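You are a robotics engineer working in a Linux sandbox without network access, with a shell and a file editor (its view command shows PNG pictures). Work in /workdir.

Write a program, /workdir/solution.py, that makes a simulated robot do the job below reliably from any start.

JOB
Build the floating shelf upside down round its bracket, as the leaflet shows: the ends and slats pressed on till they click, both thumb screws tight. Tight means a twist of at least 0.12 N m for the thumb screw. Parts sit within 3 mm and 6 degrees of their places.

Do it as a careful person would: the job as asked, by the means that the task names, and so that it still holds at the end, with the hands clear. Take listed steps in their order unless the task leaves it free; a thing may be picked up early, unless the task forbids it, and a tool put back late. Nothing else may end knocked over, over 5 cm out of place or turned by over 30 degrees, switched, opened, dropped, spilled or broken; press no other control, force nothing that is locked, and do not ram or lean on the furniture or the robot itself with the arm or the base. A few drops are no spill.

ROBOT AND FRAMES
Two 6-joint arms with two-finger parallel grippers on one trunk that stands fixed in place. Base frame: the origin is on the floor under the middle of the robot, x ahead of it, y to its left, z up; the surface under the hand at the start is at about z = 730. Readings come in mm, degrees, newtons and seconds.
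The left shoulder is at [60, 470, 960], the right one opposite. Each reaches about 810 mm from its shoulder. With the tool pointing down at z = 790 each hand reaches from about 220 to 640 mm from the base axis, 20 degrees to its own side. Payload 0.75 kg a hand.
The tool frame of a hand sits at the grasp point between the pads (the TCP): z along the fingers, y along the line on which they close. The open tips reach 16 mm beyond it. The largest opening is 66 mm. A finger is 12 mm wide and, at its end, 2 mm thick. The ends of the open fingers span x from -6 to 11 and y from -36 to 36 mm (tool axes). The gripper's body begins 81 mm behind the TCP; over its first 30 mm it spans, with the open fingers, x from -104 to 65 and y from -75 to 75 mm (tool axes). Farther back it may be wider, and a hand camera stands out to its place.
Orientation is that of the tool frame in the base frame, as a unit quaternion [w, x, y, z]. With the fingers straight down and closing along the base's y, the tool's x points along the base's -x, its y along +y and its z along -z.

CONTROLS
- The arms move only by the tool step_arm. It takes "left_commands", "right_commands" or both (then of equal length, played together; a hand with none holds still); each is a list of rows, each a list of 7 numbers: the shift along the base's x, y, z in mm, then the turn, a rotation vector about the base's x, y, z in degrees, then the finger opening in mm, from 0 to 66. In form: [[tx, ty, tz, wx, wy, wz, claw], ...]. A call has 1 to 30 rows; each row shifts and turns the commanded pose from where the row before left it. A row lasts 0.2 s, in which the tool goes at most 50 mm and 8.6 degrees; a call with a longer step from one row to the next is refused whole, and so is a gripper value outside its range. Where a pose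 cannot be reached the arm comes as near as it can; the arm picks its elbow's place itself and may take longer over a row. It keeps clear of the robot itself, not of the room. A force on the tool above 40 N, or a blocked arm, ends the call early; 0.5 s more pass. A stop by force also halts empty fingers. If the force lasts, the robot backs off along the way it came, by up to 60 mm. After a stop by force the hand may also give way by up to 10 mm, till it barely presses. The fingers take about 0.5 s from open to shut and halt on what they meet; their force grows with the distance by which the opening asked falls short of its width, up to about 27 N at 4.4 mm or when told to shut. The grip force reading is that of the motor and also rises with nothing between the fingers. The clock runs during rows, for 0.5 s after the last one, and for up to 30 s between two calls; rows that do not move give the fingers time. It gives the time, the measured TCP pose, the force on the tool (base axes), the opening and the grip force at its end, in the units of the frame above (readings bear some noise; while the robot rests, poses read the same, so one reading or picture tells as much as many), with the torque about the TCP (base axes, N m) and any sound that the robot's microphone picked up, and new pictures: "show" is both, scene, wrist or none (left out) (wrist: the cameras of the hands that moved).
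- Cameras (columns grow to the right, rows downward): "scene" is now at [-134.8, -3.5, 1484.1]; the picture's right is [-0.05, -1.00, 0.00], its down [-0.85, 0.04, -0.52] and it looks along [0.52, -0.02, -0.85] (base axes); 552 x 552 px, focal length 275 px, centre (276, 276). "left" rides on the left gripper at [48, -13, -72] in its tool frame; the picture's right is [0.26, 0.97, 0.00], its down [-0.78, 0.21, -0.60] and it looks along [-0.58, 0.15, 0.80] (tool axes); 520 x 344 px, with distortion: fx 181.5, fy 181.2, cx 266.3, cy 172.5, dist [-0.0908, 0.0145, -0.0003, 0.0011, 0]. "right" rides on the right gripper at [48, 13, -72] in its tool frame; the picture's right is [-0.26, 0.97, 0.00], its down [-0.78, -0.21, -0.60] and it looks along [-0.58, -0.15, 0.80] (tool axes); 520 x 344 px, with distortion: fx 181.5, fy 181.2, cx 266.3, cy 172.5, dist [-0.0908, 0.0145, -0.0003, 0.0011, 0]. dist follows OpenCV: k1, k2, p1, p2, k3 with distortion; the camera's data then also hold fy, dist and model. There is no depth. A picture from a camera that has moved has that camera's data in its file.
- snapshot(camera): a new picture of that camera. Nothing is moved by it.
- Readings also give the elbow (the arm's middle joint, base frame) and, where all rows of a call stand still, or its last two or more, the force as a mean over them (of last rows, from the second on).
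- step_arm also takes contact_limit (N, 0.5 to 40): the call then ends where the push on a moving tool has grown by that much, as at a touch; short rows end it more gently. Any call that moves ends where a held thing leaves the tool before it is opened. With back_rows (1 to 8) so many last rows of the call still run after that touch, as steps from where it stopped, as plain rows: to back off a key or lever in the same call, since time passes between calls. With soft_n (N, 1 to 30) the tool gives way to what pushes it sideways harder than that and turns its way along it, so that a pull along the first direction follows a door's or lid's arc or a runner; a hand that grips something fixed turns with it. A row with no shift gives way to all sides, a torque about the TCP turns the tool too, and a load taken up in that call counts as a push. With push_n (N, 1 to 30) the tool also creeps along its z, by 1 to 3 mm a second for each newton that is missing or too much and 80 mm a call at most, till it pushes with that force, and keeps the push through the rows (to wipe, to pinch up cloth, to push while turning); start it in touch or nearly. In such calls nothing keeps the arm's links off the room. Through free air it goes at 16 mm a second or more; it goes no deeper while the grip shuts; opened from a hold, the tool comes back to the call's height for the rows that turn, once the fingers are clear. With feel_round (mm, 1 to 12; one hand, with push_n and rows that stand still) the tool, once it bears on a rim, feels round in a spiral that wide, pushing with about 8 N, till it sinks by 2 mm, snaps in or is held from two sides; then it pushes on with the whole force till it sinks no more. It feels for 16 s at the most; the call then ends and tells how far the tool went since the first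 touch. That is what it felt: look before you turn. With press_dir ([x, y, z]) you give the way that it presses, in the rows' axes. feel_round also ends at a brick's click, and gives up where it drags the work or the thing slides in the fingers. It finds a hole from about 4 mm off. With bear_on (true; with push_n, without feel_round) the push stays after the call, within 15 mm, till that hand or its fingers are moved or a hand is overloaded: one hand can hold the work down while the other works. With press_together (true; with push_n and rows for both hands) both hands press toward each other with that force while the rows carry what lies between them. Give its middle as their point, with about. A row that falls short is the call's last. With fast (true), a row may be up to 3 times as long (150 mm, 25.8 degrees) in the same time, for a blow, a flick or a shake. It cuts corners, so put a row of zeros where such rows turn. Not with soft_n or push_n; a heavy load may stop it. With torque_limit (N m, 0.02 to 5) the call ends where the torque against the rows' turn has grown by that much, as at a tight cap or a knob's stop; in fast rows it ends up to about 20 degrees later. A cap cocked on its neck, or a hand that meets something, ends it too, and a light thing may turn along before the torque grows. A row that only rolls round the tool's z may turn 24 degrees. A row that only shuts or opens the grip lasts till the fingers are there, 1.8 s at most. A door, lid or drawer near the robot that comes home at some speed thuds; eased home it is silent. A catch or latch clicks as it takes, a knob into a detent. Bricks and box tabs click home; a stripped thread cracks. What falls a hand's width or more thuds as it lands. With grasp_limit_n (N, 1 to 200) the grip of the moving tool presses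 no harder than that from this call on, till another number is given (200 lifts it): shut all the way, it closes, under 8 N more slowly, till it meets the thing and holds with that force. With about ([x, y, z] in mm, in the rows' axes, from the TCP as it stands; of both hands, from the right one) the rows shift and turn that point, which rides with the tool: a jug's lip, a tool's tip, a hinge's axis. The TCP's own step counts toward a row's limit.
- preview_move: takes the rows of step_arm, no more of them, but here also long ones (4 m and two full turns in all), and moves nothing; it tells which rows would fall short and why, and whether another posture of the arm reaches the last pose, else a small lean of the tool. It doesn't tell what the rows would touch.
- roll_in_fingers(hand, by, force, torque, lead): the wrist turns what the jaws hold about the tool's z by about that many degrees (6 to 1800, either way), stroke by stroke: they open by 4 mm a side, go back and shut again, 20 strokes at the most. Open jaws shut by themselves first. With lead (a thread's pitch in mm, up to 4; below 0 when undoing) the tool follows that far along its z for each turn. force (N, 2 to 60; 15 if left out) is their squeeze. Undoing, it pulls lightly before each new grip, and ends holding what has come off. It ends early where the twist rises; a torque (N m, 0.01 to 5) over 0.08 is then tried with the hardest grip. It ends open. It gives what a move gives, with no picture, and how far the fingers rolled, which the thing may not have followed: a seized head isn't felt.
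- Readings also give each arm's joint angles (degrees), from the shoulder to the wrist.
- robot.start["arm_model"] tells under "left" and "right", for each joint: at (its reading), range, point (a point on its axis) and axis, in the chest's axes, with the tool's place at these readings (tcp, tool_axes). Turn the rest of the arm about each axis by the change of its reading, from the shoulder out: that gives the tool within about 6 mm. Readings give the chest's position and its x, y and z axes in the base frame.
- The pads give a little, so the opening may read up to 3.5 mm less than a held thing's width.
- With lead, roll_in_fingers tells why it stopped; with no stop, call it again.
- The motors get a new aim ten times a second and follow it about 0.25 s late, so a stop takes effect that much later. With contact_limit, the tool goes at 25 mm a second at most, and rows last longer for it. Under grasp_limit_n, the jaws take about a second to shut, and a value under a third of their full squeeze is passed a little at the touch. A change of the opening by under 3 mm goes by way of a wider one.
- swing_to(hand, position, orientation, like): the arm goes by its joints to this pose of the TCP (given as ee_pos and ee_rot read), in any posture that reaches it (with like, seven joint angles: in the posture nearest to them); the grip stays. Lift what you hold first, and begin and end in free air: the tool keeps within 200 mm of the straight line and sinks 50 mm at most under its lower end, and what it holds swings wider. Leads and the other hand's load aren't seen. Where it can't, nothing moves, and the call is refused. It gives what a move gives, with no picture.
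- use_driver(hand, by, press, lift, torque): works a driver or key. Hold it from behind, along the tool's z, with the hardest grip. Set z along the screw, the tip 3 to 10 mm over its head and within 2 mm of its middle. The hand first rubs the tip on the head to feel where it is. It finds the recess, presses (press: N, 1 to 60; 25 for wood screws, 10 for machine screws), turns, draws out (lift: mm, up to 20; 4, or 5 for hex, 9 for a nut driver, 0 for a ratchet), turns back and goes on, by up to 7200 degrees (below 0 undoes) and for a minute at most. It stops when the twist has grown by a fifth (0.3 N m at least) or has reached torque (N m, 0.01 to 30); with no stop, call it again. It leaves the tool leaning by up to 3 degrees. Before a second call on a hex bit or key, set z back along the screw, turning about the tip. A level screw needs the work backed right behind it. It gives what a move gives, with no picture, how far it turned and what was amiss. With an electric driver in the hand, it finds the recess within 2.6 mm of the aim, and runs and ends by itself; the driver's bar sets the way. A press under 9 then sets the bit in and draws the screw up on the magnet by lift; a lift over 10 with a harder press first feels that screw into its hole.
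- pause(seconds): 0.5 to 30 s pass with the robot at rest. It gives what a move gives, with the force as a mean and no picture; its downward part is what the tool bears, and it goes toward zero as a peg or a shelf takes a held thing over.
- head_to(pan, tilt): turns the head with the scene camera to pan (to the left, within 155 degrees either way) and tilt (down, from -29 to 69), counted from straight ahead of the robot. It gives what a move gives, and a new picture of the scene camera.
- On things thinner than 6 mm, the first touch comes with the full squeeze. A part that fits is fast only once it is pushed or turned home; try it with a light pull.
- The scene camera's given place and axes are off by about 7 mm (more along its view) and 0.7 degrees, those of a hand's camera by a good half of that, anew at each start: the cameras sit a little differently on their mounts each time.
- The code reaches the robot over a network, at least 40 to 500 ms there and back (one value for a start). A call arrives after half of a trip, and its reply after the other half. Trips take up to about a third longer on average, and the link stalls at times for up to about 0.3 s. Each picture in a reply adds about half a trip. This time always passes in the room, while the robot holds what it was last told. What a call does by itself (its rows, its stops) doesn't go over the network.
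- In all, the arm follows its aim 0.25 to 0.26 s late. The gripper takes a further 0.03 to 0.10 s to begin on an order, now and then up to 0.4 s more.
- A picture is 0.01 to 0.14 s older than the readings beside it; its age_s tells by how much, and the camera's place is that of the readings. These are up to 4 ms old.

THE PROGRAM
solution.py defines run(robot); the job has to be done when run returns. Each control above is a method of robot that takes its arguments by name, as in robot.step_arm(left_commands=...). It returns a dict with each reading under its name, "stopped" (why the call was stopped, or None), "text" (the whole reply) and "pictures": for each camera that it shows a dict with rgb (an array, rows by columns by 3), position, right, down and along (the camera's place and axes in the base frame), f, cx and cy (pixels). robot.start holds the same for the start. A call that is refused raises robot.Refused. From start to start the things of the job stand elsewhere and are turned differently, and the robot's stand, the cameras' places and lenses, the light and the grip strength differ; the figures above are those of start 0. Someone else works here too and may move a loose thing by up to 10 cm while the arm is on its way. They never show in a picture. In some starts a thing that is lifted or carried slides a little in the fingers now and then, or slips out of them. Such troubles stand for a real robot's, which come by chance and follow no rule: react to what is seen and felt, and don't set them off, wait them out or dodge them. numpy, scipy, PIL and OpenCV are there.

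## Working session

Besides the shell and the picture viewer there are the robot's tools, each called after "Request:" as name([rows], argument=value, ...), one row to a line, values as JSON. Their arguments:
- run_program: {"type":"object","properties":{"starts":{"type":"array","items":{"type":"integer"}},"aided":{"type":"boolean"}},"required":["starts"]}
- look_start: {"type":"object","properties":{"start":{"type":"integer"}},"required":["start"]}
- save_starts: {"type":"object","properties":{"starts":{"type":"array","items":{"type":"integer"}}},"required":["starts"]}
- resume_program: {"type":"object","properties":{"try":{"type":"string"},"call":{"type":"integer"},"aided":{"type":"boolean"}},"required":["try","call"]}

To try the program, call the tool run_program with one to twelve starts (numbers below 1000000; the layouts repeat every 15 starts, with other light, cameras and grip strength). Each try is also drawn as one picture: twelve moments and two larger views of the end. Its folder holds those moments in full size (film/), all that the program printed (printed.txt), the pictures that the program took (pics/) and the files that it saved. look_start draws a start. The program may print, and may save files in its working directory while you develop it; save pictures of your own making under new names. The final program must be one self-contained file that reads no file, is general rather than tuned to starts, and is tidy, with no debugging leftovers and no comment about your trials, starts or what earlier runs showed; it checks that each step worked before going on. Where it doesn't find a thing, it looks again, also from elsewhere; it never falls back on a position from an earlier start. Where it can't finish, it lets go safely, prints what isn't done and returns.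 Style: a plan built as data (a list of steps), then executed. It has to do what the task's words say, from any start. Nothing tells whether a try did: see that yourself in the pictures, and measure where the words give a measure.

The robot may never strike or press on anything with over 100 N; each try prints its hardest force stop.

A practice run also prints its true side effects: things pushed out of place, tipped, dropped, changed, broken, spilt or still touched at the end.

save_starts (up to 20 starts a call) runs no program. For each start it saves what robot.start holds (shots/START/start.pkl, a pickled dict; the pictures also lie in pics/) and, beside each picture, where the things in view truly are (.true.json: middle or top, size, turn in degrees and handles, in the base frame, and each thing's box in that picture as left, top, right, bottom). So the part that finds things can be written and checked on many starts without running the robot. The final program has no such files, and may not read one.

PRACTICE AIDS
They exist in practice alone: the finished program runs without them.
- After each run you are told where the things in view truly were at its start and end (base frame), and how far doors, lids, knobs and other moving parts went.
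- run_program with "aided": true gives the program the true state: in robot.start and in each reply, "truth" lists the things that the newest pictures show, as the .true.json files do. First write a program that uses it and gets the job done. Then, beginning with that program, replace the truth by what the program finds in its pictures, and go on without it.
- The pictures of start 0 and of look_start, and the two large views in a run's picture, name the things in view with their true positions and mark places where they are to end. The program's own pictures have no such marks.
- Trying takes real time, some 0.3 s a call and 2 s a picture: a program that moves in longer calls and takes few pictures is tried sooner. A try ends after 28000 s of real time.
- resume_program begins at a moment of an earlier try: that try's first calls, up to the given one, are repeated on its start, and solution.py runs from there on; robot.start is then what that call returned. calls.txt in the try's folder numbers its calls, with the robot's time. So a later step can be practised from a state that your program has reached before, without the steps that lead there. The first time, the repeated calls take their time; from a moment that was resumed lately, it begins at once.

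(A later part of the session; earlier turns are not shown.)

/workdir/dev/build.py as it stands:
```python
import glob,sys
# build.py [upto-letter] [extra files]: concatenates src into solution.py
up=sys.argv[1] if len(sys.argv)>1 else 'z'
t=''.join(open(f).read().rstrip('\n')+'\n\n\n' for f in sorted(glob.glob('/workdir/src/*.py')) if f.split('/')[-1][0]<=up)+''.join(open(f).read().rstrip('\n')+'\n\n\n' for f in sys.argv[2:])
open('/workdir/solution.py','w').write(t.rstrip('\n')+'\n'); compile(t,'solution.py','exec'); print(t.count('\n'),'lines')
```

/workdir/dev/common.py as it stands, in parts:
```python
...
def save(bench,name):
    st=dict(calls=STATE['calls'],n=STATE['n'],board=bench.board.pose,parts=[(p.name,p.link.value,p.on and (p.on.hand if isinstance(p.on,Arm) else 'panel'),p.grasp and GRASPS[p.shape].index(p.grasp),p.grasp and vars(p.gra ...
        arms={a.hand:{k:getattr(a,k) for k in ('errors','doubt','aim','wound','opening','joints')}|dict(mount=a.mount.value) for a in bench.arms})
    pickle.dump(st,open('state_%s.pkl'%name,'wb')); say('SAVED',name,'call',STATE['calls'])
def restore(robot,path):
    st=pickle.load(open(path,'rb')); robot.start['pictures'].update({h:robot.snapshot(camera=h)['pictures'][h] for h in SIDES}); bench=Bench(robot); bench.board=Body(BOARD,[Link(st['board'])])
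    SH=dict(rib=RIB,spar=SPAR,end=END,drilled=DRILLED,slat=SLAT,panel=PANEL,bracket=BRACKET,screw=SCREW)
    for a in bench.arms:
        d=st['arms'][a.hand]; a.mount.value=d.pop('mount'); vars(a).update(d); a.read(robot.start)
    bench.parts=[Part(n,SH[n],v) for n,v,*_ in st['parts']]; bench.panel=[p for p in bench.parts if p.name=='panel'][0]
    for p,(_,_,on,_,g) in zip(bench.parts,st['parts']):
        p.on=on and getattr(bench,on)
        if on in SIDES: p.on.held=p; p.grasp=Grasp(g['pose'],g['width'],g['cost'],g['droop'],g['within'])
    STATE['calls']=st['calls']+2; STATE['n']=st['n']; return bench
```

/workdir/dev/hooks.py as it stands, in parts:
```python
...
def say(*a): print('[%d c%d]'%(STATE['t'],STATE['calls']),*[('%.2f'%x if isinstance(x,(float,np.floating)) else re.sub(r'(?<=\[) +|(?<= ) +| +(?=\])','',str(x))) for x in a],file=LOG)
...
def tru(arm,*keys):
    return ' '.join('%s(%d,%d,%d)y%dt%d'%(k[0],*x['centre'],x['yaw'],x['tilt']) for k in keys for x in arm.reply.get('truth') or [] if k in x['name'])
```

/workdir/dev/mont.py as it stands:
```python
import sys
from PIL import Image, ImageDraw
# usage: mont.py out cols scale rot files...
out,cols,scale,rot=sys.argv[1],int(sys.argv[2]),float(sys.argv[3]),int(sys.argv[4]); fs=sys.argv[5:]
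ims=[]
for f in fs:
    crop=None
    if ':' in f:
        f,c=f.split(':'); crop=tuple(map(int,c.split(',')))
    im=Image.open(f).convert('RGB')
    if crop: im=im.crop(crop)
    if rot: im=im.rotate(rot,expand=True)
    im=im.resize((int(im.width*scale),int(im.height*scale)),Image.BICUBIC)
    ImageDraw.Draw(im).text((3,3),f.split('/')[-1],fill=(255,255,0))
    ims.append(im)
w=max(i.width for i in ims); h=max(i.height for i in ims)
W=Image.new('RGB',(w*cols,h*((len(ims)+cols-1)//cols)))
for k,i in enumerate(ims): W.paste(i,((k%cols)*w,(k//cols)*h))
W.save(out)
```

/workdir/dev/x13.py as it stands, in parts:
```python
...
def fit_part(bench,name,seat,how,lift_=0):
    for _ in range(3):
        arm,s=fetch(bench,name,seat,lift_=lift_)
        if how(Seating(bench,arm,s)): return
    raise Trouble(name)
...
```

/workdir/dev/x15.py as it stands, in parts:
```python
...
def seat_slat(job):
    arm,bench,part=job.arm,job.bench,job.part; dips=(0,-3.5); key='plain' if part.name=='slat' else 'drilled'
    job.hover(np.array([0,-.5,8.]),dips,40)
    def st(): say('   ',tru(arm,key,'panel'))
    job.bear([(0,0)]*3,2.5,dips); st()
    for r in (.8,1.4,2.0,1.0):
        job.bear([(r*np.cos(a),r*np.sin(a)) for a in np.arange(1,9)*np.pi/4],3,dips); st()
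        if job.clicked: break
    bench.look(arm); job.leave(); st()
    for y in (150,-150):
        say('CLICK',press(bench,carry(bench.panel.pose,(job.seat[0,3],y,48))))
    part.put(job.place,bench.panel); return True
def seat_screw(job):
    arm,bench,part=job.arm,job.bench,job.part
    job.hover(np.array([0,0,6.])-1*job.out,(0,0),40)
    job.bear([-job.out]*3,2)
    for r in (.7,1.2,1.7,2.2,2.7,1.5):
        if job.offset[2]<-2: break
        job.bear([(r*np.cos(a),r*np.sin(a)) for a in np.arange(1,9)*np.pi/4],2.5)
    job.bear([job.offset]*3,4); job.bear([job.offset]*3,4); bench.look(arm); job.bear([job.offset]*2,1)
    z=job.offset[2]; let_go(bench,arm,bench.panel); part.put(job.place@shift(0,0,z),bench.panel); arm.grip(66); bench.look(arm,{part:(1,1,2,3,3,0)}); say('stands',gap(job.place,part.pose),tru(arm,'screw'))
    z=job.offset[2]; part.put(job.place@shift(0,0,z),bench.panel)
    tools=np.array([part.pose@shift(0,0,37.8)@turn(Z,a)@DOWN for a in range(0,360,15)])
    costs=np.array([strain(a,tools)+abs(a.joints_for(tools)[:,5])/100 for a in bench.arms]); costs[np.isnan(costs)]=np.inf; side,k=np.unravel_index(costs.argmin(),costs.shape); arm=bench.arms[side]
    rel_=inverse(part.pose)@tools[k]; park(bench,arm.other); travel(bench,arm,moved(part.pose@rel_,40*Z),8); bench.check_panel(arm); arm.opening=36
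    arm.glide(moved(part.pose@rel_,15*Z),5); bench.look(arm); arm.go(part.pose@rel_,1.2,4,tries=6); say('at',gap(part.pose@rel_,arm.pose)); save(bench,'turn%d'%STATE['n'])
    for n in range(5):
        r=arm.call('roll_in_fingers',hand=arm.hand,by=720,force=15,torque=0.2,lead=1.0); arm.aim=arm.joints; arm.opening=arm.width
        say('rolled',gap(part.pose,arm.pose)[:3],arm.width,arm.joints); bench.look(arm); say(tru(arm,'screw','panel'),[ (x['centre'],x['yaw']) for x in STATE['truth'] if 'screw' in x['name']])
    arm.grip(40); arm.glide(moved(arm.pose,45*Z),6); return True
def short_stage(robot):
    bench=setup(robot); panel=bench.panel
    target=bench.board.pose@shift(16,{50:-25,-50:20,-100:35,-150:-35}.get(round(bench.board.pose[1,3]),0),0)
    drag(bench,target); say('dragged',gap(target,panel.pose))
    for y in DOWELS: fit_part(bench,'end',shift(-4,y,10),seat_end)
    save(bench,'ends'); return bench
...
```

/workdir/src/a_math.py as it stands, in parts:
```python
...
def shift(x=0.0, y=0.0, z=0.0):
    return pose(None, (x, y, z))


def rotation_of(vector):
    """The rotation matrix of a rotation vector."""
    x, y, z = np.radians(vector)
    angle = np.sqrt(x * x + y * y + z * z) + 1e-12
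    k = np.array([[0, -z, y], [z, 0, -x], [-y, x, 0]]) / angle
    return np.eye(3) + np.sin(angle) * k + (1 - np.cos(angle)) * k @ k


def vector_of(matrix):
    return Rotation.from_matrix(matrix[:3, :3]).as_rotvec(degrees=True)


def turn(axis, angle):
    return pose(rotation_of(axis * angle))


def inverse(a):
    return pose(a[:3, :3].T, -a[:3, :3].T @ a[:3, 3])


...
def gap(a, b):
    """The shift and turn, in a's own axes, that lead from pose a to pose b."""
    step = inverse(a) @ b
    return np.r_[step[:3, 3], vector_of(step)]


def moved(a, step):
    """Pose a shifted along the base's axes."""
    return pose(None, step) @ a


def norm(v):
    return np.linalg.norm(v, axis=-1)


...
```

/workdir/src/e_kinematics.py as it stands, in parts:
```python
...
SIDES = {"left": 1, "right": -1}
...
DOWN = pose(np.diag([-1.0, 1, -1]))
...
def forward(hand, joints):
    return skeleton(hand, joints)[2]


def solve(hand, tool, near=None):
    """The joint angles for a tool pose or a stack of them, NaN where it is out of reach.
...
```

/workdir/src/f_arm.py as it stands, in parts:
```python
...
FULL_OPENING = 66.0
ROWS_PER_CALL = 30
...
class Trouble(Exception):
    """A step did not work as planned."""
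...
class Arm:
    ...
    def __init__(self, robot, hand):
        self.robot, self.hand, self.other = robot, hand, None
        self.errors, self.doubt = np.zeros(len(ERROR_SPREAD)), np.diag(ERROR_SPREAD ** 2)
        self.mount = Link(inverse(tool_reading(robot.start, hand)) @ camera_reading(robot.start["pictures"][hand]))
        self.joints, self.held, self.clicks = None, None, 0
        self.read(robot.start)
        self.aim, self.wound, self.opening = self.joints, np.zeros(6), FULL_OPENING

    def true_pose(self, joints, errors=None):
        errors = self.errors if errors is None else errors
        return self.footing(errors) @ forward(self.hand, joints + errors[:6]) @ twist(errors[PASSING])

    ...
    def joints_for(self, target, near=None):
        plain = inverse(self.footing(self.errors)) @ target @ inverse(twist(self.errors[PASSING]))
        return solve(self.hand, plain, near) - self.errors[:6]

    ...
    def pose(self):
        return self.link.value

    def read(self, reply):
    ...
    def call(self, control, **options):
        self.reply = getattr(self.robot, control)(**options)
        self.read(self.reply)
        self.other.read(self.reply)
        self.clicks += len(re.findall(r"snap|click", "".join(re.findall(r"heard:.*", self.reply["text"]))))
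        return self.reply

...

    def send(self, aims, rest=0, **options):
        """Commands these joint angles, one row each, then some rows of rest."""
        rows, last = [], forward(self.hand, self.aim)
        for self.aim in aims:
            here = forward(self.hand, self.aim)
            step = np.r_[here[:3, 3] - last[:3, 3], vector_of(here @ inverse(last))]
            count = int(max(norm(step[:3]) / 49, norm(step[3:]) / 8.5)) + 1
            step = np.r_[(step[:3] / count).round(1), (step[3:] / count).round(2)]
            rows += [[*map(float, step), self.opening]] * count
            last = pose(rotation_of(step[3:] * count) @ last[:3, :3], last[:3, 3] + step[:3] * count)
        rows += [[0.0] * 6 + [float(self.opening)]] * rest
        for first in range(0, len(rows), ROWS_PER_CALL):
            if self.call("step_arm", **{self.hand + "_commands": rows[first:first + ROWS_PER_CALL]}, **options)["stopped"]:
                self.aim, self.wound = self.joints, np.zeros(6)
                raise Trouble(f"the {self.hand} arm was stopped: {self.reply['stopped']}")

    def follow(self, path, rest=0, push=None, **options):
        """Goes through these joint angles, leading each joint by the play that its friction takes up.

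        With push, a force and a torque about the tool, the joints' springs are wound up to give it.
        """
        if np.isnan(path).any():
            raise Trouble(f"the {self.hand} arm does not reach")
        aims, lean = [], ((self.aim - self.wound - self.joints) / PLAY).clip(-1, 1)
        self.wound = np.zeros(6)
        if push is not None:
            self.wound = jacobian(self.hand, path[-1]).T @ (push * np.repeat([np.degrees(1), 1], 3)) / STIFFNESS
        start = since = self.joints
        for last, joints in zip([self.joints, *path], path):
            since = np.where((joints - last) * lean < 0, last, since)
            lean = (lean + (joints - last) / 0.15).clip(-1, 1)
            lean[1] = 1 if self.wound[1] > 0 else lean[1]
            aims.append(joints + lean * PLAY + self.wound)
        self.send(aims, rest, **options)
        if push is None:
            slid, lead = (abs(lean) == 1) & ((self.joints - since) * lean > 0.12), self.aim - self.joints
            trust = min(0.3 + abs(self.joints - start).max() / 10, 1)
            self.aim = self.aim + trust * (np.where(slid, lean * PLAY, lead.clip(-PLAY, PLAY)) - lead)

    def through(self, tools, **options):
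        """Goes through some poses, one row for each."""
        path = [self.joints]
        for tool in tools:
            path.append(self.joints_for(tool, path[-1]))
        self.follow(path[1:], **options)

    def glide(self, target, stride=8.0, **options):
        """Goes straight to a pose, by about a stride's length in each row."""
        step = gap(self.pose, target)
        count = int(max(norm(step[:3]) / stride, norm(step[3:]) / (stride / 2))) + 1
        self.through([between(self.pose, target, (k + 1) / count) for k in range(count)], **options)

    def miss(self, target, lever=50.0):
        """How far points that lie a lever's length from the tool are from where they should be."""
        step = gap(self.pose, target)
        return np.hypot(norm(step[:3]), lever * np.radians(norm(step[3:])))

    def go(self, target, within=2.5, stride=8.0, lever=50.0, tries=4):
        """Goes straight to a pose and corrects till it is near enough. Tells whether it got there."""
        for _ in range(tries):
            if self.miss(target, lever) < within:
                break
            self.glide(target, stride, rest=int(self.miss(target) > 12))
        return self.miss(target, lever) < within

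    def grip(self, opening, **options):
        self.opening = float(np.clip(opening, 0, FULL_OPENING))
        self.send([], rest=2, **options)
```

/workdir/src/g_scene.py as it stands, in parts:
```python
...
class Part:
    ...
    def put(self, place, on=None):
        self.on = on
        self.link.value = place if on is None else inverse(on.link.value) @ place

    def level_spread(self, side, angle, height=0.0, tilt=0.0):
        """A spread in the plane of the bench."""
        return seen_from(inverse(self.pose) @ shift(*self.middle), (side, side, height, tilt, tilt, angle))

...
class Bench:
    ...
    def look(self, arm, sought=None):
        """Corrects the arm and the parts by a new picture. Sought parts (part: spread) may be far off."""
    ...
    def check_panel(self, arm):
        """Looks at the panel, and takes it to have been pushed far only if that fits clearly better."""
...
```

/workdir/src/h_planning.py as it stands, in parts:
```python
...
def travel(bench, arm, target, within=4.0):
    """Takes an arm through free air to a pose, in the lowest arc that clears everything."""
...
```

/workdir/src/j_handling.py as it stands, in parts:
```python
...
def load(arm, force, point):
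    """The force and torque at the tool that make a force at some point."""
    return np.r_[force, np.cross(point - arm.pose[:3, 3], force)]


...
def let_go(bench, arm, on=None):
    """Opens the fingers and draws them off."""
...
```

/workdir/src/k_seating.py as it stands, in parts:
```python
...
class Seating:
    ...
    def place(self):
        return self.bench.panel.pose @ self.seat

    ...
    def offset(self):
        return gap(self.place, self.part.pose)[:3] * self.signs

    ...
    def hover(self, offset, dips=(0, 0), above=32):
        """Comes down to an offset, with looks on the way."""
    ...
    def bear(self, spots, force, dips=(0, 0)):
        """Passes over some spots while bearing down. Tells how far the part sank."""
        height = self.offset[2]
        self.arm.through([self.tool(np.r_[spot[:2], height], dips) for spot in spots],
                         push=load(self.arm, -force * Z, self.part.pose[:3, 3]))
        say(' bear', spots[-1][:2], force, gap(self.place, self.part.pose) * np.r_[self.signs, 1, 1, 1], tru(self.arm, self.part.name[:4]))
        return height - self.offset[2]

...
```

```bash
cd /workdir && python dev/mont.py pics/a.png 3 0.8 0 runs/025_start12/v0{73,74,76,77,84,88}.jpg
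```

```text
(no output)
```

View /workdir/pics/a.png

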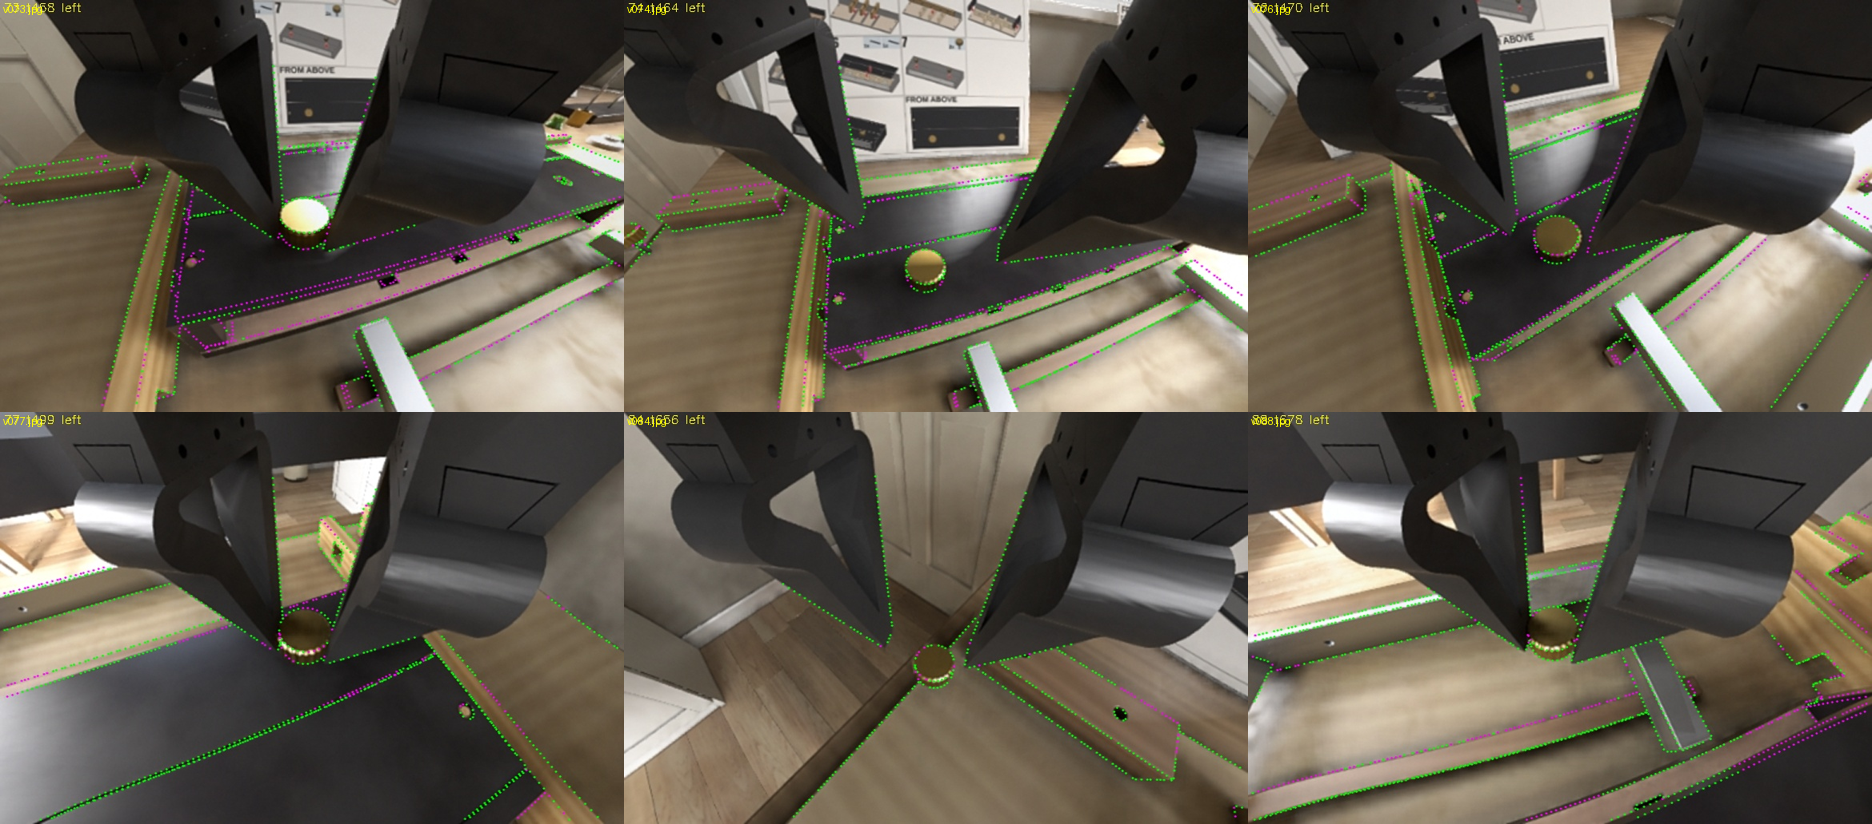

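```bash
cd /workdir
cat > dev/x16.py <<'EOF'
def roll(arm,angle,step=24,**o):
    n=int(np.ceil(abs(angle)/step)); axis=forward(arm.hand,arm.aim)[:3,2]; before=arm.joints[5]
    r=arm.call('step_arm',**{arm.hand+'_commands':[[0.,0.,0.,*map(float,axis*angle/n*.999),float(arm.opening)]]*n},**o)
    arm.aim=arm.aim+np.eye(6)[5]*(arm.joints[5]-before if r['stopped'] else angle); return r
def run(robot):
  try:
    bench=restore(robot,'/workdir/runs/025_start12/state_turn76.pkl'); arm=bench.left
    part=[p for p in bench.parts if p.name=='screw' and p.on][0]
    def st(tag): say(tag,gap(part.pose,arm.pose)[:3],'j6 %.0f w%.1f g%.1f'%(arm.joints[5],arm.width,arm.squeeze),tru(arm,'screw','panel').replace('s(576,342,754)y-126t0',''),arm.reply['left_force'],arm.reply['left_ft_torque'])
    arm.grip(36); bench.look(arm); st('start'); home=arm.pose
    if tru(arm,'screw').count('78')==0: return
    arm.grip(0); st('shut'); arm.glide(moved(arm.pose,8*Z),2,rest=1); st('up8'); bench.look(arm)
    if tru(arm,'panel').count('t0'): arm.glide(moved(arm.pose,5*Z),2,rest=1); st('up13')
    arm.glide(home,2,rest=1); st('back'); arm.grip(36); bench.check_panel(arm); arm.go(part.pose@inverse(part.pose)@home,1.2,4,tries=4); st('open')
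    for n in range(11):
        roll(arm,-150-arm.joints[5]); st(' back'); arm.grip(0,grasp_limit_n=5); st(' shut')
        r=roll(arm,300,torque_limit=0.06); st('fore'); arm.grip(34)
        if r['stopped']: break
    bench.look(arm); roll(arm,-100-arm.joints[5]); st('ready'); save(bench,'down')
    for tq in (.13,.16,.2):
        r=arm.call('roll_in_fingers',hand=arm.hand,by=120,force=12,torque=tq); arm.aim=arm.joints; arm.opening=arm.width; st('rif'); bench.look(arm)
    arm.grip(34); roll(arm,-100-arm.joints[5]); arm.grip(0,grasp_limit_n=12)
    for k in range(12):
        roll(arm,2,2); st(' creep')
    arm.grip(34)
  except Exception: say(traceback.format_exc())
EOF
python dev/build.py k dev/hooks.py dev/common.py dev/x13.py dev/x16.py
```

```text
1452 lines
```

Request:
resume_program(try="025_start12", call=291, aided=true)

```text
start 12: the program ran to its end; ended at 472 s after 4 calls; force stops 0; side effects: none; picture: runs/026_start12/film.png
truly, at the start (base frame, mm): notched rib middle [370.0, 220.0, 757.0], turned -87.0 degrees; notched rib middle [374.0, 268.0, 757.0], turned -90.0 degrees; notched rib middle [378.0, 316.0, 757.0], turned -93.0 degrees; long spar middle [475.0, 165.0, 755.0], turned 0.0 degrees; wall bracket middle [373.0, -50.0, 754.0], turned -90.0 degrees; shelf end piece middle [515.0, 235.0, 758.0], turned -92.0 degrees; shelf end piece middle [515.0, 295.0, 758.0], turned -88.0 degrees; plain slat middle [475.0, -388.0, 754.0], turned 0.0 degrees; drilled slat middle [475.0, -298.0, 754.0], turned 0.0 degrees; thumb screw middle [500.0, 348.0, 754.0], turned 158.0 degrees; thumb screw middle [576.0, 342.0, 754.0], turned -126.0 degrees; floating shelf parts board middle [475.0, -50.0, 746.0], turned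 -90.0 degrees; shelf top panel middle [574.0, -50.0, 763.0], turned -90.0 degrees
truly, at the end (base frame, mm): notched rib middle [370.0, 220.0, 757.0], turned -87.0 degrees; notched rib middle [374.0, 268.0, 757.0], turned -90.0 degrees; notched rib middle [378.0, 316.0, 757.0], turned -93.0 degrees; long spar middle [475.0, 165.0, 755.0], turned 0.0 degrees; wall bracket middle [373.0, -50.0, 754.0], turned -90.0 degrees; shelf end piece middle [497.0, -191.0, 768.0], turned 90.0 degrees; shelf end piece middle [500.0, 135.0, 768.0], turned -91.0 degrees; plain slat middle [526.0, -28.0, 784.0], turned -91.0 degrees; drilled slat middle [470.0, -28.0, 784.0], turned -90.0 degrees; thumb screw middle [484.0, 80.0, 799.0], turned 113.0 degrees; thumb screw middle [576.0, 342.0, 754.0], turned -126.0 degrees; shelf top panel middle [502.0, -28.0, 763.0], turned -91.0 degrees; floating shelf parts board middle [475.0, -50.0, 746.0], turned -90.0 degrees; floating shelf leaflet middle [796.0, 38.0, 863.0], turned -97.0 degrees; round foot middle [570.0, -545.0, 739.0], turned -90.0 degrees; finial collar middle [570.0, -625.0, 735.0], turned -90.0 degrees
```

```bash
cd /workdir; grep -v "  look" runs/026_start12/dev.txt | cut -c1-200 | sed 's/np.float64//g'
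```

```text
[472 c295] start [0.47 -1.32 38.12] j6 3 w36.1 g0.0 s(484,80,799)y113t96 p(502,-28,763)y-91t0 [-7.5, 7.9, -0.2] [-0.06, -0.11, -0.02]
```

```bash
cd /workdir && python - <<'EOF'
t=open('/workdir/dev/x15.py').read()
a=t.index("    for n in range(5):\n        r=arm.call('roll_in"); b=t.index("def short_stage")
head=t[t.index("def seat_screw"):a]
u=open('/workdir/dev/x16.py').read()
roll=u[:u.index("def run")]
body=u[u.index("    def st(tag)"):u.index("  except")].replace("    if tru(arm,'screw').count('78')==0: return\n","")
open('/workdir/dev/x17.py','w').write(roll+head+body+'''    return True
def run(robot):
  try:
    bench=restore(robot,'/workdir/runs/025_start12/state_turn76.pkl'); arm=bench.left
    bench.parts.remove([p for p in bench.parts if p.name=='screw' and p.on][0])
    arm.grip(66); arm.glide(moved(arm.pose,50*Z)); bench.check_panel(arm); bench.check_panel(arm)
    T=shift(470,115,850)@turn(Z,-90)@turn(Y,-15)@DOWN; arm.opening=30; travel(bench,arm,shift(484,115,850)@turn(Z,0)@turn(Y,-10)@DOWN); arm.grip(12)
    arm.glide(moved(arm.pose,(0,0,809-arm.pose[2,3])),4); arm.glide(moved(arm.pose,(20,-90,0)),4); arm.glide(moved(arm.pose,50*Z)); arm.grip(66); bench.check_panel(arm); say(tru(arm,'screw','panel'))
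    fit_part(bench,'screw',shift(-32,110,48),seat_screw)
  except Exception: say(traceback.format_exc())
''')
EOF
python dev/build.py k dev/hooks.py dev/common.py dev/x13.py dev/x17.py
```

```text
1470 lines
```

Request:
resume_program(try="025_start12", call=291, aided=true)

```text
start 12: the program ran to its end; ended at 488 s after 11 calls; force stops 0; side effects: fs screw0 is still touched; picture: runs/027_start12/film.png
truly, at the start (base frame, mm): notched rib middle [370.0, 220.0, 757.0], turned -87.0 degrees; notched rib middle [374.0, 268.0, 757.0], turned -90.0 degrees; notched rib middle [378.0, 316.0, 757.0], turned -93.0 degrees; long spar middle [475.0, 165.0, 755.0], turned 0.0 degrees; wall bracket middle [373.0, -50.0, 754.0], turned -90.0 degrees; shelf end piece middle [515.0, 235.0, 758.0], turned -92.0 degrees; shelf end piece middle [515.0, 295.0, 758.0], turned -88.0 degrees; plain slat middle [475.0, -388.0, 754.0], turned 0.0 degrees; drilled slat middle [475.0, -298.0, 754.0], turned 0.0 degrees; thumb screw middle [500.0, 348.0, 754.0], turned 158.0 degrees; thumb screw middle [576.0, 342.0, 754.0], turned -126.0 degrees; floating shelf parts board middle [475.0, -50.0, 746.0], turned -90.0 degrees; shelf top panel middle [574.0, -50.0, 763.0], turned -90.0 degrees
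truly, at the end (base frame, mm): notched rib middle [370.0, 220.0, 757.0], turned -87.0 degrees; notched rib middle [374.0, 268.0, 757.0], turned -90.0 degrees; notched rib middle [378.0, 316.0, 757.0], turned -93.0 degrees; long spar middle [475.0, 165.0, 755.0], turned 0.0 degrees; wall bracket middle [373.0, -50.0, 754.0], turned -90.0 degrees; shelf end piece middle [497.0, -191.0, 768.0], turned 90.0 degrees; shelf end piece middle [500.0, 135.0, 768.0], turned -91.0 degrees; plain slat middle [526.0, -28.0, 784.0], turned -91.0 degrees; drilled slat middle [470.0, -28.0, 784.0], turned -90.0 degrees; thumb screw middle [506.0, 4.0, 799.0], turned 126.0 degrees; thumb screw middle [576.0, 342.0, 754.0], turned -126.0 degrees; shelf top panel middle [502.0, -28.0, 763.0], turned -91.0 degrees; floating shelf parts board middle [475.0, -50.0, 746.0], turned -90.0 degrees; floating shelf leaflet middle [796.0, 38.0, 863.0], turned -97.0 degrees; round foot middle [570.0, -545.0, 739.0], turned -90.0 degrees; finial collar middle [570.0, -625.0, 735.0], turned -90.0 degrees
```

```bash
cd /workdir; grep -v "  look" runs/027_start12/dev.txt | cut -c1-200 | sed 's/np.float64//g'
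```

```text
[488 c302] Traceback (most recent call last):
 File "solution.py", line 1466, in run
 arm.glide(moved(arm.pose,(0,0,809-arm.pose[2,3])),4); arm.glide(moved(arm.pose,(20,-90,0)),4); arm.glide(moved(arm.pose,50*Z)); arm.grip(66); bench.check_panel(arm); say(tru(arm,'screw','panel'))
 ~~~~~~~~~^^^^^^^^^^^^^^^^^^^^^^
 File "solution.py", line 713, in glide
 self.through([between(self.pose, target, (k + 1) / count) for k in range(count)], **options)
 ~~~~~~~~~~~~^^^^^^^^^^^^^^^^^^^^^^^^^^^^^^^^^^^^^^^^^^^^^^^^^^^^^^^^^^^^^^^^^^^^^^^^^^^^^^^^
 File "solution.py", line 707, in through
 self.follow(path[1:], **options)
 ~~~~~~~~~~~^^^^^^^^^^^^^^^^^^^^^
 File "solution.py", line 685, in follow
 raise Trouble(f"the {self.hand} arm does not reach")
<run_path>.Trouble: the left arm does not reach
```

```bash
cd /workdir && sed -i 's/arm.glide(moved(arm.pose,(20,-90,0)),4); arm.glide(moved(arm.pose,50\*Z))/arm.glide(moved(arm.pose,(20,-80,0)),4); arm.glide(moved(arm.pose,(-20,30,50)))/' dev/x17.py && python dev/build.py k dev/hooks.py dev/common.py dev/x13.py dev/x17.py
```

```text
1470 lines
```

Request:
resume_program(try="025_start12", call=291, aided=true)

```text
start 12: the program ran to its end; ended at 631 s after 93 calls; force stops 0; side effects: none; picture: runs/028_start12/film.png
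truly, at the start (base frame, mm): notched rib middle [370.0, 220.0, 757.0], turned -87.0 degrees; notched rib middle [374.0, 268.0, 757.0], turned -90.0 degrees; notched rib middle [378.0, 316.0, 757.0], turned -93.0 degrees; long spar middle [475.0, 165.0, 755.0], turned 0.0 degrees; wall bracket middle [373.0, -50.0, 754.0], turned -90.0 degrees; shelf end piece middle [515.0, 235.0, 758.0], turned -92.0 degrees; shelf end piece middle [515.0, 295.0, 758.0], turned -88.0 degrees; plain slat middle [475.0, -388.0, 754.0], turned 0.0 degrees; drilled slat middle [475.0, -298.0, 754.0], turned 0.0 degrees; thumb screw middle [500.0, 348.0, 754.0], turned 158.0 degrees; thumb screw middle [576.0, 342.0, 754.0], turned -126.0 degrees; floating shelf parts board middle [475.0, -50.0, 746.0], turned -90.0 degrees; shelf top panel middle [574.0, -50.0, 763.0], turned -90.0 degrees
truly, at the end (base frame, mm): notched rib middle [370.0, 220.0, 757.0], turned -87.0 degrees; notched rib middle [374.0, 268.0, 757.0], turned -90.0 degrees; notched rib middle [378.0, 316.0, 757.0], turned -93.0 degrees; long spar middle [475.0, 165.0, 755.0], turned 0.0 degrees; wall bracket middle [373.0, -50.0, 754.0], turned -90.0 degrees; shelf end piece middle [492.0, -181.0, 768.0], turned 90.0 degrees; shelf end piece middle [496.0, 145.0, 768.0], turned -91.0 degrees; plain slat middle [522.0, -18.0, 784.0], turned -91.0 degrees; drilled slat middle [466.0, -18.0, 784.0], turned -91.0 degrees; thumb screw middle [501.0, 17.0, 799.0], turned 123.0 degrees; thumb screw middle [467.0, 92.0, 788.0], turned 168.0 degrees; shelf top panel middle [498.0, -18.0, 763.0], turned -91.0 degrees; floating shelf parts board middle [475.0, -50.0, 746.0], turned -90.0 degrees; floating shelf leaflet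 middle [796.0, 38.0, 863.0], turned -97.0 degrees; round foot middle [570.0, -545.0, 739.0], turned -90.0 degrees; finial collar middle [570.0, -625.0, 735.0], turned -90.0 degrees
```

```bash
cd /workdir; grep -v "  look" runs/028_start12/dev.txt | cut -c1-200 | sed 's/np.float64//g; s/s(5[0-9]*,[-0-9]*,799)y[-0-9]*t96//'
```

```text
[491 c305]  s(576,342,754)y-126t0 p(502,-28,763)y-91t0
[491 c305] PICK screw 0.70 left [1.5 -0.87 37.35 -170.76 45.76 14.94]
[516 c324] hover [-0.74 -0.68 6.] [-1.3 -2.15 5.15]
[517 c325]  bear [-0.74 -0.68] 2 [-2.02 -1.14 2.74 -0.1 -0.26 0.03] s(468,84,806)y-180t1
[520 c326]  bear ((0.7), (-1.7145055188062944e-16)) 2.50 [-0.79 -0.46 -1.36 -0.25 -0.34 -0.07] s(470,84,802)y-180t1
[522 c327]  bear ((1.2), (-2.9391523179536476e-16)) 2.50 [-1.94 -0.85 -5.15 -0.4 -0.42 -0.07] s(469,83,798)y-180t8
[523 c328]  bear [-1.94 -0.85] 4 [-4.27 -3.07 -13.45 -0.46 -0.15 -0.32] s(468,85,791)y-178t23
[524 c329]  bear [-4.27 -3.07] 4 [-3.86 -2.62 -15.48 0.05 0.3 -0.12] s(468,84,789)y-178t25
[526 c331]  bear [-4.15 -2.91] 1 [-3.33 -2.56 -16.46 0.11 0.35 -0.1] s(468,84,789)y-177t26
[531 c335] stands [-1.09 0.01 -18.37 -1.36 3.91 0.] s(470,82,783)y-169t0
[540 c343] at [0.24 0.65 -0.54 -0.04 0.15 -0.04]
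[540 c343] SAVED turn91 call 343
[541 c345] start [-0.71 -0.3 39.18] j6 4 w36.1 g0.0  s(470,82,783)y-169t0 p(502,-27,763)y-90t0 [-0.8, 0.6, -2.9] [-0.11, -0.19, 0.0]
[543 c346] shut [-0.58 0.16 40.37] j6 4 w20.4 g25.7  s(471,83,783)y-167t1 p(502,-27,763)y-90t0 [-2.5, 1.0, -0.3] [-0.12, -0.15, -0.03]
[545 c347] up8 [-0.08 0.92 46.48] j6 4 w21.2 g26.7  s(470,83,791)y-167t0 p(502,-27,763)y-90t0 [2.0, -2.1, -3.3] [0.02, -0.11, 0.01]
[547 c349] up13 [0.27 1.28 47.87] j6 4 w21.2 g26.0  s(470,83,792)y-167t0 p(502,-27,763)y-90t0 [2.8, -1.8, -4.1] [-0.14, -0.19, -0.01]
[549 c350] back [0.1 0.75 43.71] j6 4 w21.2 g25.9  s(470,83,788)y-167t0 p(502,-27,763)y-90t0 [6.2, -6.3, 11.7] [0.25, 0.23, 0.0]
[554 c356] open [-0.57 -0.75 39.96] j6 4 w36.0 g0.0  s(470,83,789)y-167t0 p(502,-27,763)y-90t0 [-4.1, 4.7, 1.5] [-0.11, -0.2, -0.03]
[556 c357]  back [3.26 -0.84 36.24] j6 -150 w36.0 g0.1  s(470,83,789)y-167t0 p(502,-27,763)y-90t0 [-10.0, 9.9, -0.7] [-0.15, -0.17, -0.01]
[558 c358]  shut [2.07 -1.05 35.84] j6 -150 w22.2 g3.4  s(469,83,789)y-164t0 p(502,-27,763)y-90t0 [-7.3, 5.6, 1.8] [-0.12, -0.17, 0.0]
[560 c359]  >> step_arm stopped in row 4 (left hand): the torque grew by the amount asked; the commanded pose is now the measured one stopped in row 4 (left hand): the torque grew by the amount asked;
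[560 c359] fore [-1.37 -3.82 37.31] j6 -89 w22.5 g3.7  s(469,83,789)y126t0 p(501,-27,763)y-90t0 [-8.2, 8.3, -2.6] [-0.14, -0.23, -0.07]
[563 c362] ready [-3.27 -1.28 40.92] j6 -100 w34.4 g0.1  s(469,83,789)y126t0 p(501,-27,763)y-90t0 [-8.6, 8.8, 0.4] [-0.18, -0.17, -0.04]
[563 c362] SAVED down call 362
[571 c363]  >> roll_in_fingers None fingers rolled: 120.0 | strokes: 2
[571 c363] rif [-0.92 -0.61 40.14] j6 20 w34.6 g0.2 s(499,22,799)y-179t96 s(469,90,788)y7t0 p(500,-20,763)y-91t0 [1.5, -1.5, -0.2] [-0.02, -0.09, 0.02]
[580 c365]  >> roll_in_fingers None fingers rolled: 120.0 | strokes: 2
[580 c365] rif [0.35 -3.74 39.34] j6 140 w34.7 g0.0  s(475,89,788)y-112t0 p(503,-22,763)y-92t0 [5.3, -5.1, 0.3] [0.16, 0.09, -0.01]
[612 c367]  >> roll_in_fingers the arm has no room for the strokes fingers rolled: 63.0 | strokes: 4 | stopped: the arm has no room for the strokes
[612 c367] rif [2.35 -6.1 36.75] j6 175 w21.7 g10.3  s(471,90,788)y-171t0 p(500,-21,763)y-91t0 [-0.5, 0.7, -0.1] [-0.24, -0.06, 0.0]
[619 c372]  creep [4.6 -4.17 36.77] j6 -97 w21.8 g12.6 s(499,20,799)y132t96 s(467,90,788)y-171t0 p(498,-20,763)y-90t0 [1.4, -1.9, 0.8] [-0.07, -0.17, 0.05]
[620 c373]  creep [4.7 -4.27 36.76] j6 -95 w21.8 g12.1 s(499,20,799)y132t96 s(467,90,788)y-173t0 p(498,-20,763)y-90t0 [0.5, -2.8, 0.5] [-0.05, -0.16, 0.07]
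[621 c374]  creep [4.9 -4.97 38.91] j6 -93 w21.8 g12.4 s(499,21,801)y132t96 s(467,91,790)y-174t0 p(498,-19,764)y-90t1 [-10.7, 9.6, -2.8] [-0.21, -0.15, 0.03]
[622 c375]  creep [4.8 -4.97 38.91] j6 -91 w21.8 g12.2 s(499,21,801)y131t96 s(467,91,790)y-176t1 p(498,-19,764)y-90t1 [-3.1, 2.2, -2.9] [0.01, 0.0, 0.07]
[623 c376]  creep [3.82 -5.39 38.92] j6 -89 w21.8 g12.4 s(500,21,801)y131t96 s(468,92,790)y-178t1 p(499,-19,764)y-91t1 [-10.8, 9.9, -2.1] [-0.18, -0.15, 0.07]
[624 c377]  creep [3.72 -5.49 38.81] j6 -87 w21.8 g12.2 s(500,21,801)y131t96 s(468,92,790)y180t1 p(499,-19,764)y-91t1 [-11.0, 9.6, -3.5] [-0.19, -0.18, 0.06]
[624 c378]  creep [3.62 -5.49 38.72] j6 -85 w21.8 g12.4 s(500,21,801)y131t97 s(468,92,790)y178t1 p(499,-19,764)y-91t1 [-2.0, 2.5, -1.9] [-0.01, 0.02, 0.07]
[625 c379]  creep [3.62 -5.59 38.61] j6 -83 w21.8 g12.6 s(500,20,800)y131t97 s(468,92,790)y176t1 p(499,-19,764)y-91t1 [-2.3, 1.9, -2.5] [-0.08, -0.02, 0.09]
[626 c380]  creep [3.72 -5.59 38.42] j6 -81 w21.8 g12.8 s(500,20,800)y130t97 s(468,92,790)y174t1 p(499,-19,764)y-91t1 [-2.5, 2.8, -2.3] [-0.09, -0.09, 0.09]
[627 c381]  creep [3.72 -5.69 38.42] j6 -79 w21.8 g12.6 s(500,20,800)y129t97 s(468,92,789)y172t1 p(499,-19,764)y-91t1 [-10.7, 9.3, -2.3] [-0.24, -0.21, 0.06]
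[628 c382]  creep [3.62 -5.59 38.23] j6 -77 w21.8 g12.7 s(501,20,800)y129t97 s(468,92,789)y170t1 p(499,-19,764)y-91t1 [-2.5, 1.8, -1.5] [-0.08, -0.09, 0.05]
[629 c383]  creep [3.42 -5.9 39.74] j6 -75 w21.8 g12.6 s(501,20,801)y128t97 s(468,92,791)y168t1 p(499,-18,765)y-91t1 [-10.6, 9.6, -3.6] [-0.19, -0.12, 0.02]
```

```bash
cd /workdir && cat > dev/t.py <<'EOF'
exec(open('/workdir/dev/lib.py').read())
A=pickle.load(open('runs/025_start12/cl.pkl','rb')); B=pickle.load(open('runs/028_start12/cl.pkl','rb'))
n=[i for i,c in enumerate(A) if c[1]=='roll_in_fingers'][0]
C=DOWN[:3,:3].copy()
for i,(h,ctl,o,q0,q1,aim,wound,held,stopped,f) in enumerate(A[:n]+B):
    if h!='left': continue
    for r in o.get('left_commands',[]): C=rotation_of(np.array(r[3:6]))@C
    big=abs(q1[5]-q0[5])>100 and abs(q1[:5]-q0[:5]).max()<3
    if i%25==0 or big or i>len(A[:n]+B)-3:
        print(i,'C-aim',np.degrees(np.cross(forward(h,aim)[:3,2],C[:,2])),'C-meas',np.degrees(np.cross(forward(h,q1)[:3,2],C[:,2])),q1-q0 if big else '')
    if stopped: break
EOF
python dev/t.py
```

```text
Traceback (most recent call last):
  File "/workdir/dev/t.py", line 3, in <module>
    n=[i for i,c in enumerate(A) if c[1]=='roll_in_fingers'][0]
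      ~~~~~~~~~~~~~~~~~~~~~~~~~~~~~~~~~~~~~~~~~~~~~~~~~~~~~~^^^
IndexError: list index out of range
```

```bash
cd /workdir && cat > dev/t.py <<'EOF'
exec(open('/workdir/dev/lib.py').read())
A=pickle.load(open('runs/025_start12/cl.pkl','rb'))
for H in SIDES:
  C=DOWN[:3,:3].copy(); k=0
  for i,(h,ctl,o,q0,q1,aim,wound,held,stopped,f) in enumerate(A):
    if h!=H: continue
    for r in o.get(H+'_commands',[]): C=rotation_of(np.array(r[3:6]))@C
    k+=1
    if k%12==1: print(H,i,'C-aim',np.degrees(np.cross(forward(h,aim)[:3,2],C[:,2])),'C-meas',np.degrees(np.cross(forward(h,q1)[:3,2],C[:,2])))
    if stopped: break
EOF
python dev/t.py; head -3 runs/025_start12/calls.txt; python -c "
import pickle
for s in (0,1,12): d=pickle.load(open(f'/workdir/shots/{s}/start.pkl','rb')); print(d['left_ee_rot'],d['right_ee_rot'],d['left_ee_pos'],d['right_ee_pos'])"
```

```text
left 0 C-aim [-0.35 -0.46 -0.01] C-meas [ 0.18 -0.9   0.01]
left 36 C-aim [-0.94 -1.9  -0.14] C-meas [-0.63 -1.41 -0.09]
left 48 C-aim [-2.09 -1.    0.19] C-meas [-0.9  -0.04 -0.01]
left 84 C-aim [-0.71 -1.77  0.02] C-meas [-1.46 -3.37  0.02]
left 96 C-aim [-1.58 -1.69  0.02] C-meas [-2.29 -2.62  0.04]
left 130 C-aim [-0.58  2.43 -0.04] C-meas [ 0.4  -0.66  0.01]
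left 185 C-aim [0.84 1.   0.04] C-meas [-0.42 -0.8  -0.06]
left 197 C-aim [-0.81 -1.24 -0.03] C-meas [-0.46 -0.26 -0.06]
right 1 C-aim [ 0.69 -0.46  0.01] C-meas [-0.58 -0.9  -0.02]
right 20 C-aim [ 1.36 -1.07 -0.47] C-meas [ 1.37 -0.99 -0.43]
right 52 C-aim [-0.29  0.33  0.04] C-meas [ 0.58  0.05 -0.08]
right 64 C-aim [ 1.39 -1.71  0.15] C-meas [ 1.05 -1.42  0.11]
right 98 C-aim [-0.22 -0.66  0.09] C-meas [-0.3  -1.55  0.21]
right 110 C-aim [ 1.95 -1.09 -0.23] C-meas [ 0.98 -0.02  0.08]
right 133 C-aim [ 1.84 -2.1   0.03] C-meas [ 2.5  -3.22  0.02]
right 145 C-aim [ 0.19 -1.25 -0.05] C-meas [-0.43 -0.29  0.12]
right 157 C-aim [ 2.17 -1.19 -0.24] C-meas [0.67 0.04 0.08]
right 179 C-aim [ 0.36 -0.86  0.01] C-meas [-1.72  2.22 -0.01]
1 2.5 s step_arm
2 6.2 s step_arm
3 9.2 s step_arm
[-0.005, 0.0, 1.0, 0.004] [-0.003, -0.001, 1.0, -0.006] [376.1, 182.7, 997.5] [276.0, -89.7, 1067.9]
[-0.004, 0.0, 1.0, 0.001] [-0.004, -0.001, 1.0, -0.007] [403.2, 421.9, 1071.5] [353.1, -13.8, 952.8]
[-0.004, 0.001, 1.0, 0.003] [-0.004, -0.001, 1.0, -0.006] [386.1, 289.9, 1029.7] [352.0, -38.7, 1008.2]
```

```bash
cd /workdir
python - <<'EOF'
p='/workdir/src/f_arm.py'; t=open(p).read()
a=t.index("    def send(self"); b=t.index("    def follow(self")
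t=t[:a]+'''    def send(self, aims, rest=0, **options):
        """Commands these joint angles, one row each, then some rows of rest."""
        rows, sag = [], np.nan_to_num(solve(self.hand, self.command, self.aim) - self.aim)
        for self.aim in aims:
            here, last = forward(self.hand, self.aim + sag), self.command
            step = np.r_[here[:3, 3] - last[:3, 3], vector_of(here @ inverse(last))]
            rolls = not step[:3].round(1).any() and norm(np.cross(step[3:], last[:3, 2])) < 0.1
            count = int(max(norm(step[:3]) / 49, norm(step[3:]) / (23 if rolls else 8.5))) + 1
            step = np.r_[(step[:3] / count).round(1), (step[3:] / count).round(2)]
            rows += [[*map(float, step), self.opening]] * count
            self.command = pose(rotation_of(step[3:] * count) @ last[:3, :3], last[:3, 3] + step[:3] * count)
        rows += [[0.0] * 6 + [float(self.opening)]] * rest
        for first in range(0, len(rows), ROWS_PER_CALL):
            if self.call("step_arm", **{self.hand + "_commands": rows[first:first + ROWS_PER_CALL]}, **options)["stopped"]:
                self.start_afresh()
                raise Trouble(f"the {self.hand} arm was stopped: {self.reply['stopped']}")

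    def start_afresh(self):
        """Takes the commanded pose to be the measured one."""
        self.aim, self.wound, self.command = self.joints, np.zeros(6), forward(self.hand, self.joints)

    def roll_to(self, angle):
        """Turns the last joint alone."""
        self.send([np.r_[self.aim[:5], step] for step in np.linspace(self.aim[5], angle, 17)[1:]])

'''+t[b:]
t=t.replace('''        self.aim, self.wound, self.opening = self.joints, np.zeros(6), FULL_OPENING
''','''        self.start_afresh()
        self.command[:3, :3], self.opening = DOWN[:3, :3], FULL_OPENING
''')
open(p,'w').write(t)
p='/workdir/dev/common.py'; t=open(p).read()
t=t.replace("('errors','doubt','aim','wound','opening','joints')","('errors','doubt','aim','wound','opening','joints','command')")
t=t.replace("vars(a).update(d); a.read(robot.start)","vars(a).update(d); a.read(robot.start)\n        if 'command' not in d: a.start_afresh()")
open(p,'w').write(t)
EOF
cat > dev/x17.py <<'EOF'
def seat_screw(job):
    arm,bench,part=job.arm,job.bench,job.part
    def st(tag): say(tag,gap(job.place,arm.pose)[:3],'j6 %.0f w%.1f g%.1f'%(arm.joints[5],arm.width,arm.squeeze),tru(arm,'screw','panel'),arm.reply['left_force'],arm.reply['left_ft_torque'])
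    def insert():
        job.hover(np.array([0,0,3.]),(0,0),40)
        for r in (0,.7,1.2,1.7,2.2,2.7,1.5):
            job.bear([(r*np.cos(a),r*np.sin(a)) for a in np.arange(1,7)*np.pi/3],1.5)
            if job.offset[2]<-2: break
        for z in (-8,-13,-16): arm.glide(job.tool((0,0,z)),1.5); st('down')
        job.bear([(0,0)]*2,1); st('rest')
        z=job.offset[2]; let_go(bench,arm,bench.panel); part.put(job.place@shift(0,0,-14),bench.panel); arm.grip(66); bench.check_panel(arm); bench.look(arm,{part:(.2,.2,4,.3,.3,0)}); say('stands',gap(job.place,part.pose),tru(arm,'screw'))
        part.put(job.place@shift(0,0,-14),bench.panel)
    def centre(j6):
        at=lambda: part.pose@shift(0,0,37)@DOWN
        def tool():
            q=arm.joints_for(at()); q[5]=j6; return arm.true_pose(q)
        if arm.miss(at(),0)>15: arm.opening=66; travel(bench,arm,moved(tool(),30*Z),8); bench.check_panel(arm); arm.opening=38; arm.glide(moved(tool(),10*Z),5)
        else: arm.grip(38); arm.roll_to(j6); st(' rolled back')
        bench.look(arm,{bench.panel:bench.panel.level_spread(2,1)}); arm.go(tool(),1.2,4,tries=5); st('centred')
    insert(); centre(0)
    arm.grip(0); arm.glide(moved(arm.pose,12*Z),2,rest=1); st('up12'); 
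    if 't0' in tru(arm,'panel'):
        arm.glide(moved(arm.pose,-15*Z),1.5); st('back'); arm.through([arm.pose]*2)
    else: arm.glide(moved(arm.pose,-10*Z),1.5); st('stuck')
    for n in range(10):
        centre(-160)
        if n%2 and n<5:
            arm.grip(0,grasp_limit_n=7); arm.roll_to(160); st('own'); arm.grip(38,grasp_limit_n=200); continue
        before=arm.joints; sag=solve(arm.hand,arm.command,arm.aim)-arm.aim
        r=arm.call('roll_in_fingers',hand=arm.hand,by=320,force=12,torque=.16); st('rif'); arm.aim=arm.aim+np.eye(6)[5]*(arm.joints-before); arm.command=forward(arm.hand,arm.aim+sag); arm.opening=arm.width
        if 'twist' in r['text'] or 'torque' in str(r['stopped']): break
    centre(-100); r=arm.call('roll_in_fingers',hand=arm.hand,by=60,force=12,torque=.16); st('rif again'); arm.start_afresh(); arm.opening=arm.width
    arm.grip(0,grasp_limit_n=20)
    for k in range(8):
        arm.send([arm.aim+np.eye(6)[5]*(1 if k<6 else -3)],rest=2); st(' creep')
    arm.grip(38); return True
def run(robot):
  try:
    bench=restore(robot,'/workdir/runs/025_start12/state_turn76.pkl'); arm=bench.left
    bench.parts.remove([p for p in bench.parts if p.name=='screw' and p.on][0])
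    arm.grip(66); arm.glide(moved(arm.pose,50*Z))
    try: arm.send([arm.aim+np.eye(6)[5]*k*8 for k in range(1,9)],torque_limit=.02)
    except Trouble: pass
    bench.check_panel(arm); bench.check_panel(arm)
    arm.opening=30; travel(bench,arm,shift(484,115,850)@turn(Z,0)@turn(Y,-10)@DOWN); arm.grip(12)
    arm.glide(moved(arm.pose,(0,0,809-arm.pose[2,3])),4); arm.glide(moved(arm.pose,(20,-80,0)),4); arm.glide(moved(arm.pose,(-20,30,50))); arm.grip(66); bench.check_panel(arm); say(tru(arm,'screw','panel'))
    fit_part(bench,'screw',shift(-32,110,48),seat_screw)
  except Exception: say(traceback.format_exc())
EOF
python dev/build.py k dev/hooks.py dev/common.py dev/x13.py dev/x17.py
```

```text
1485 lines
```

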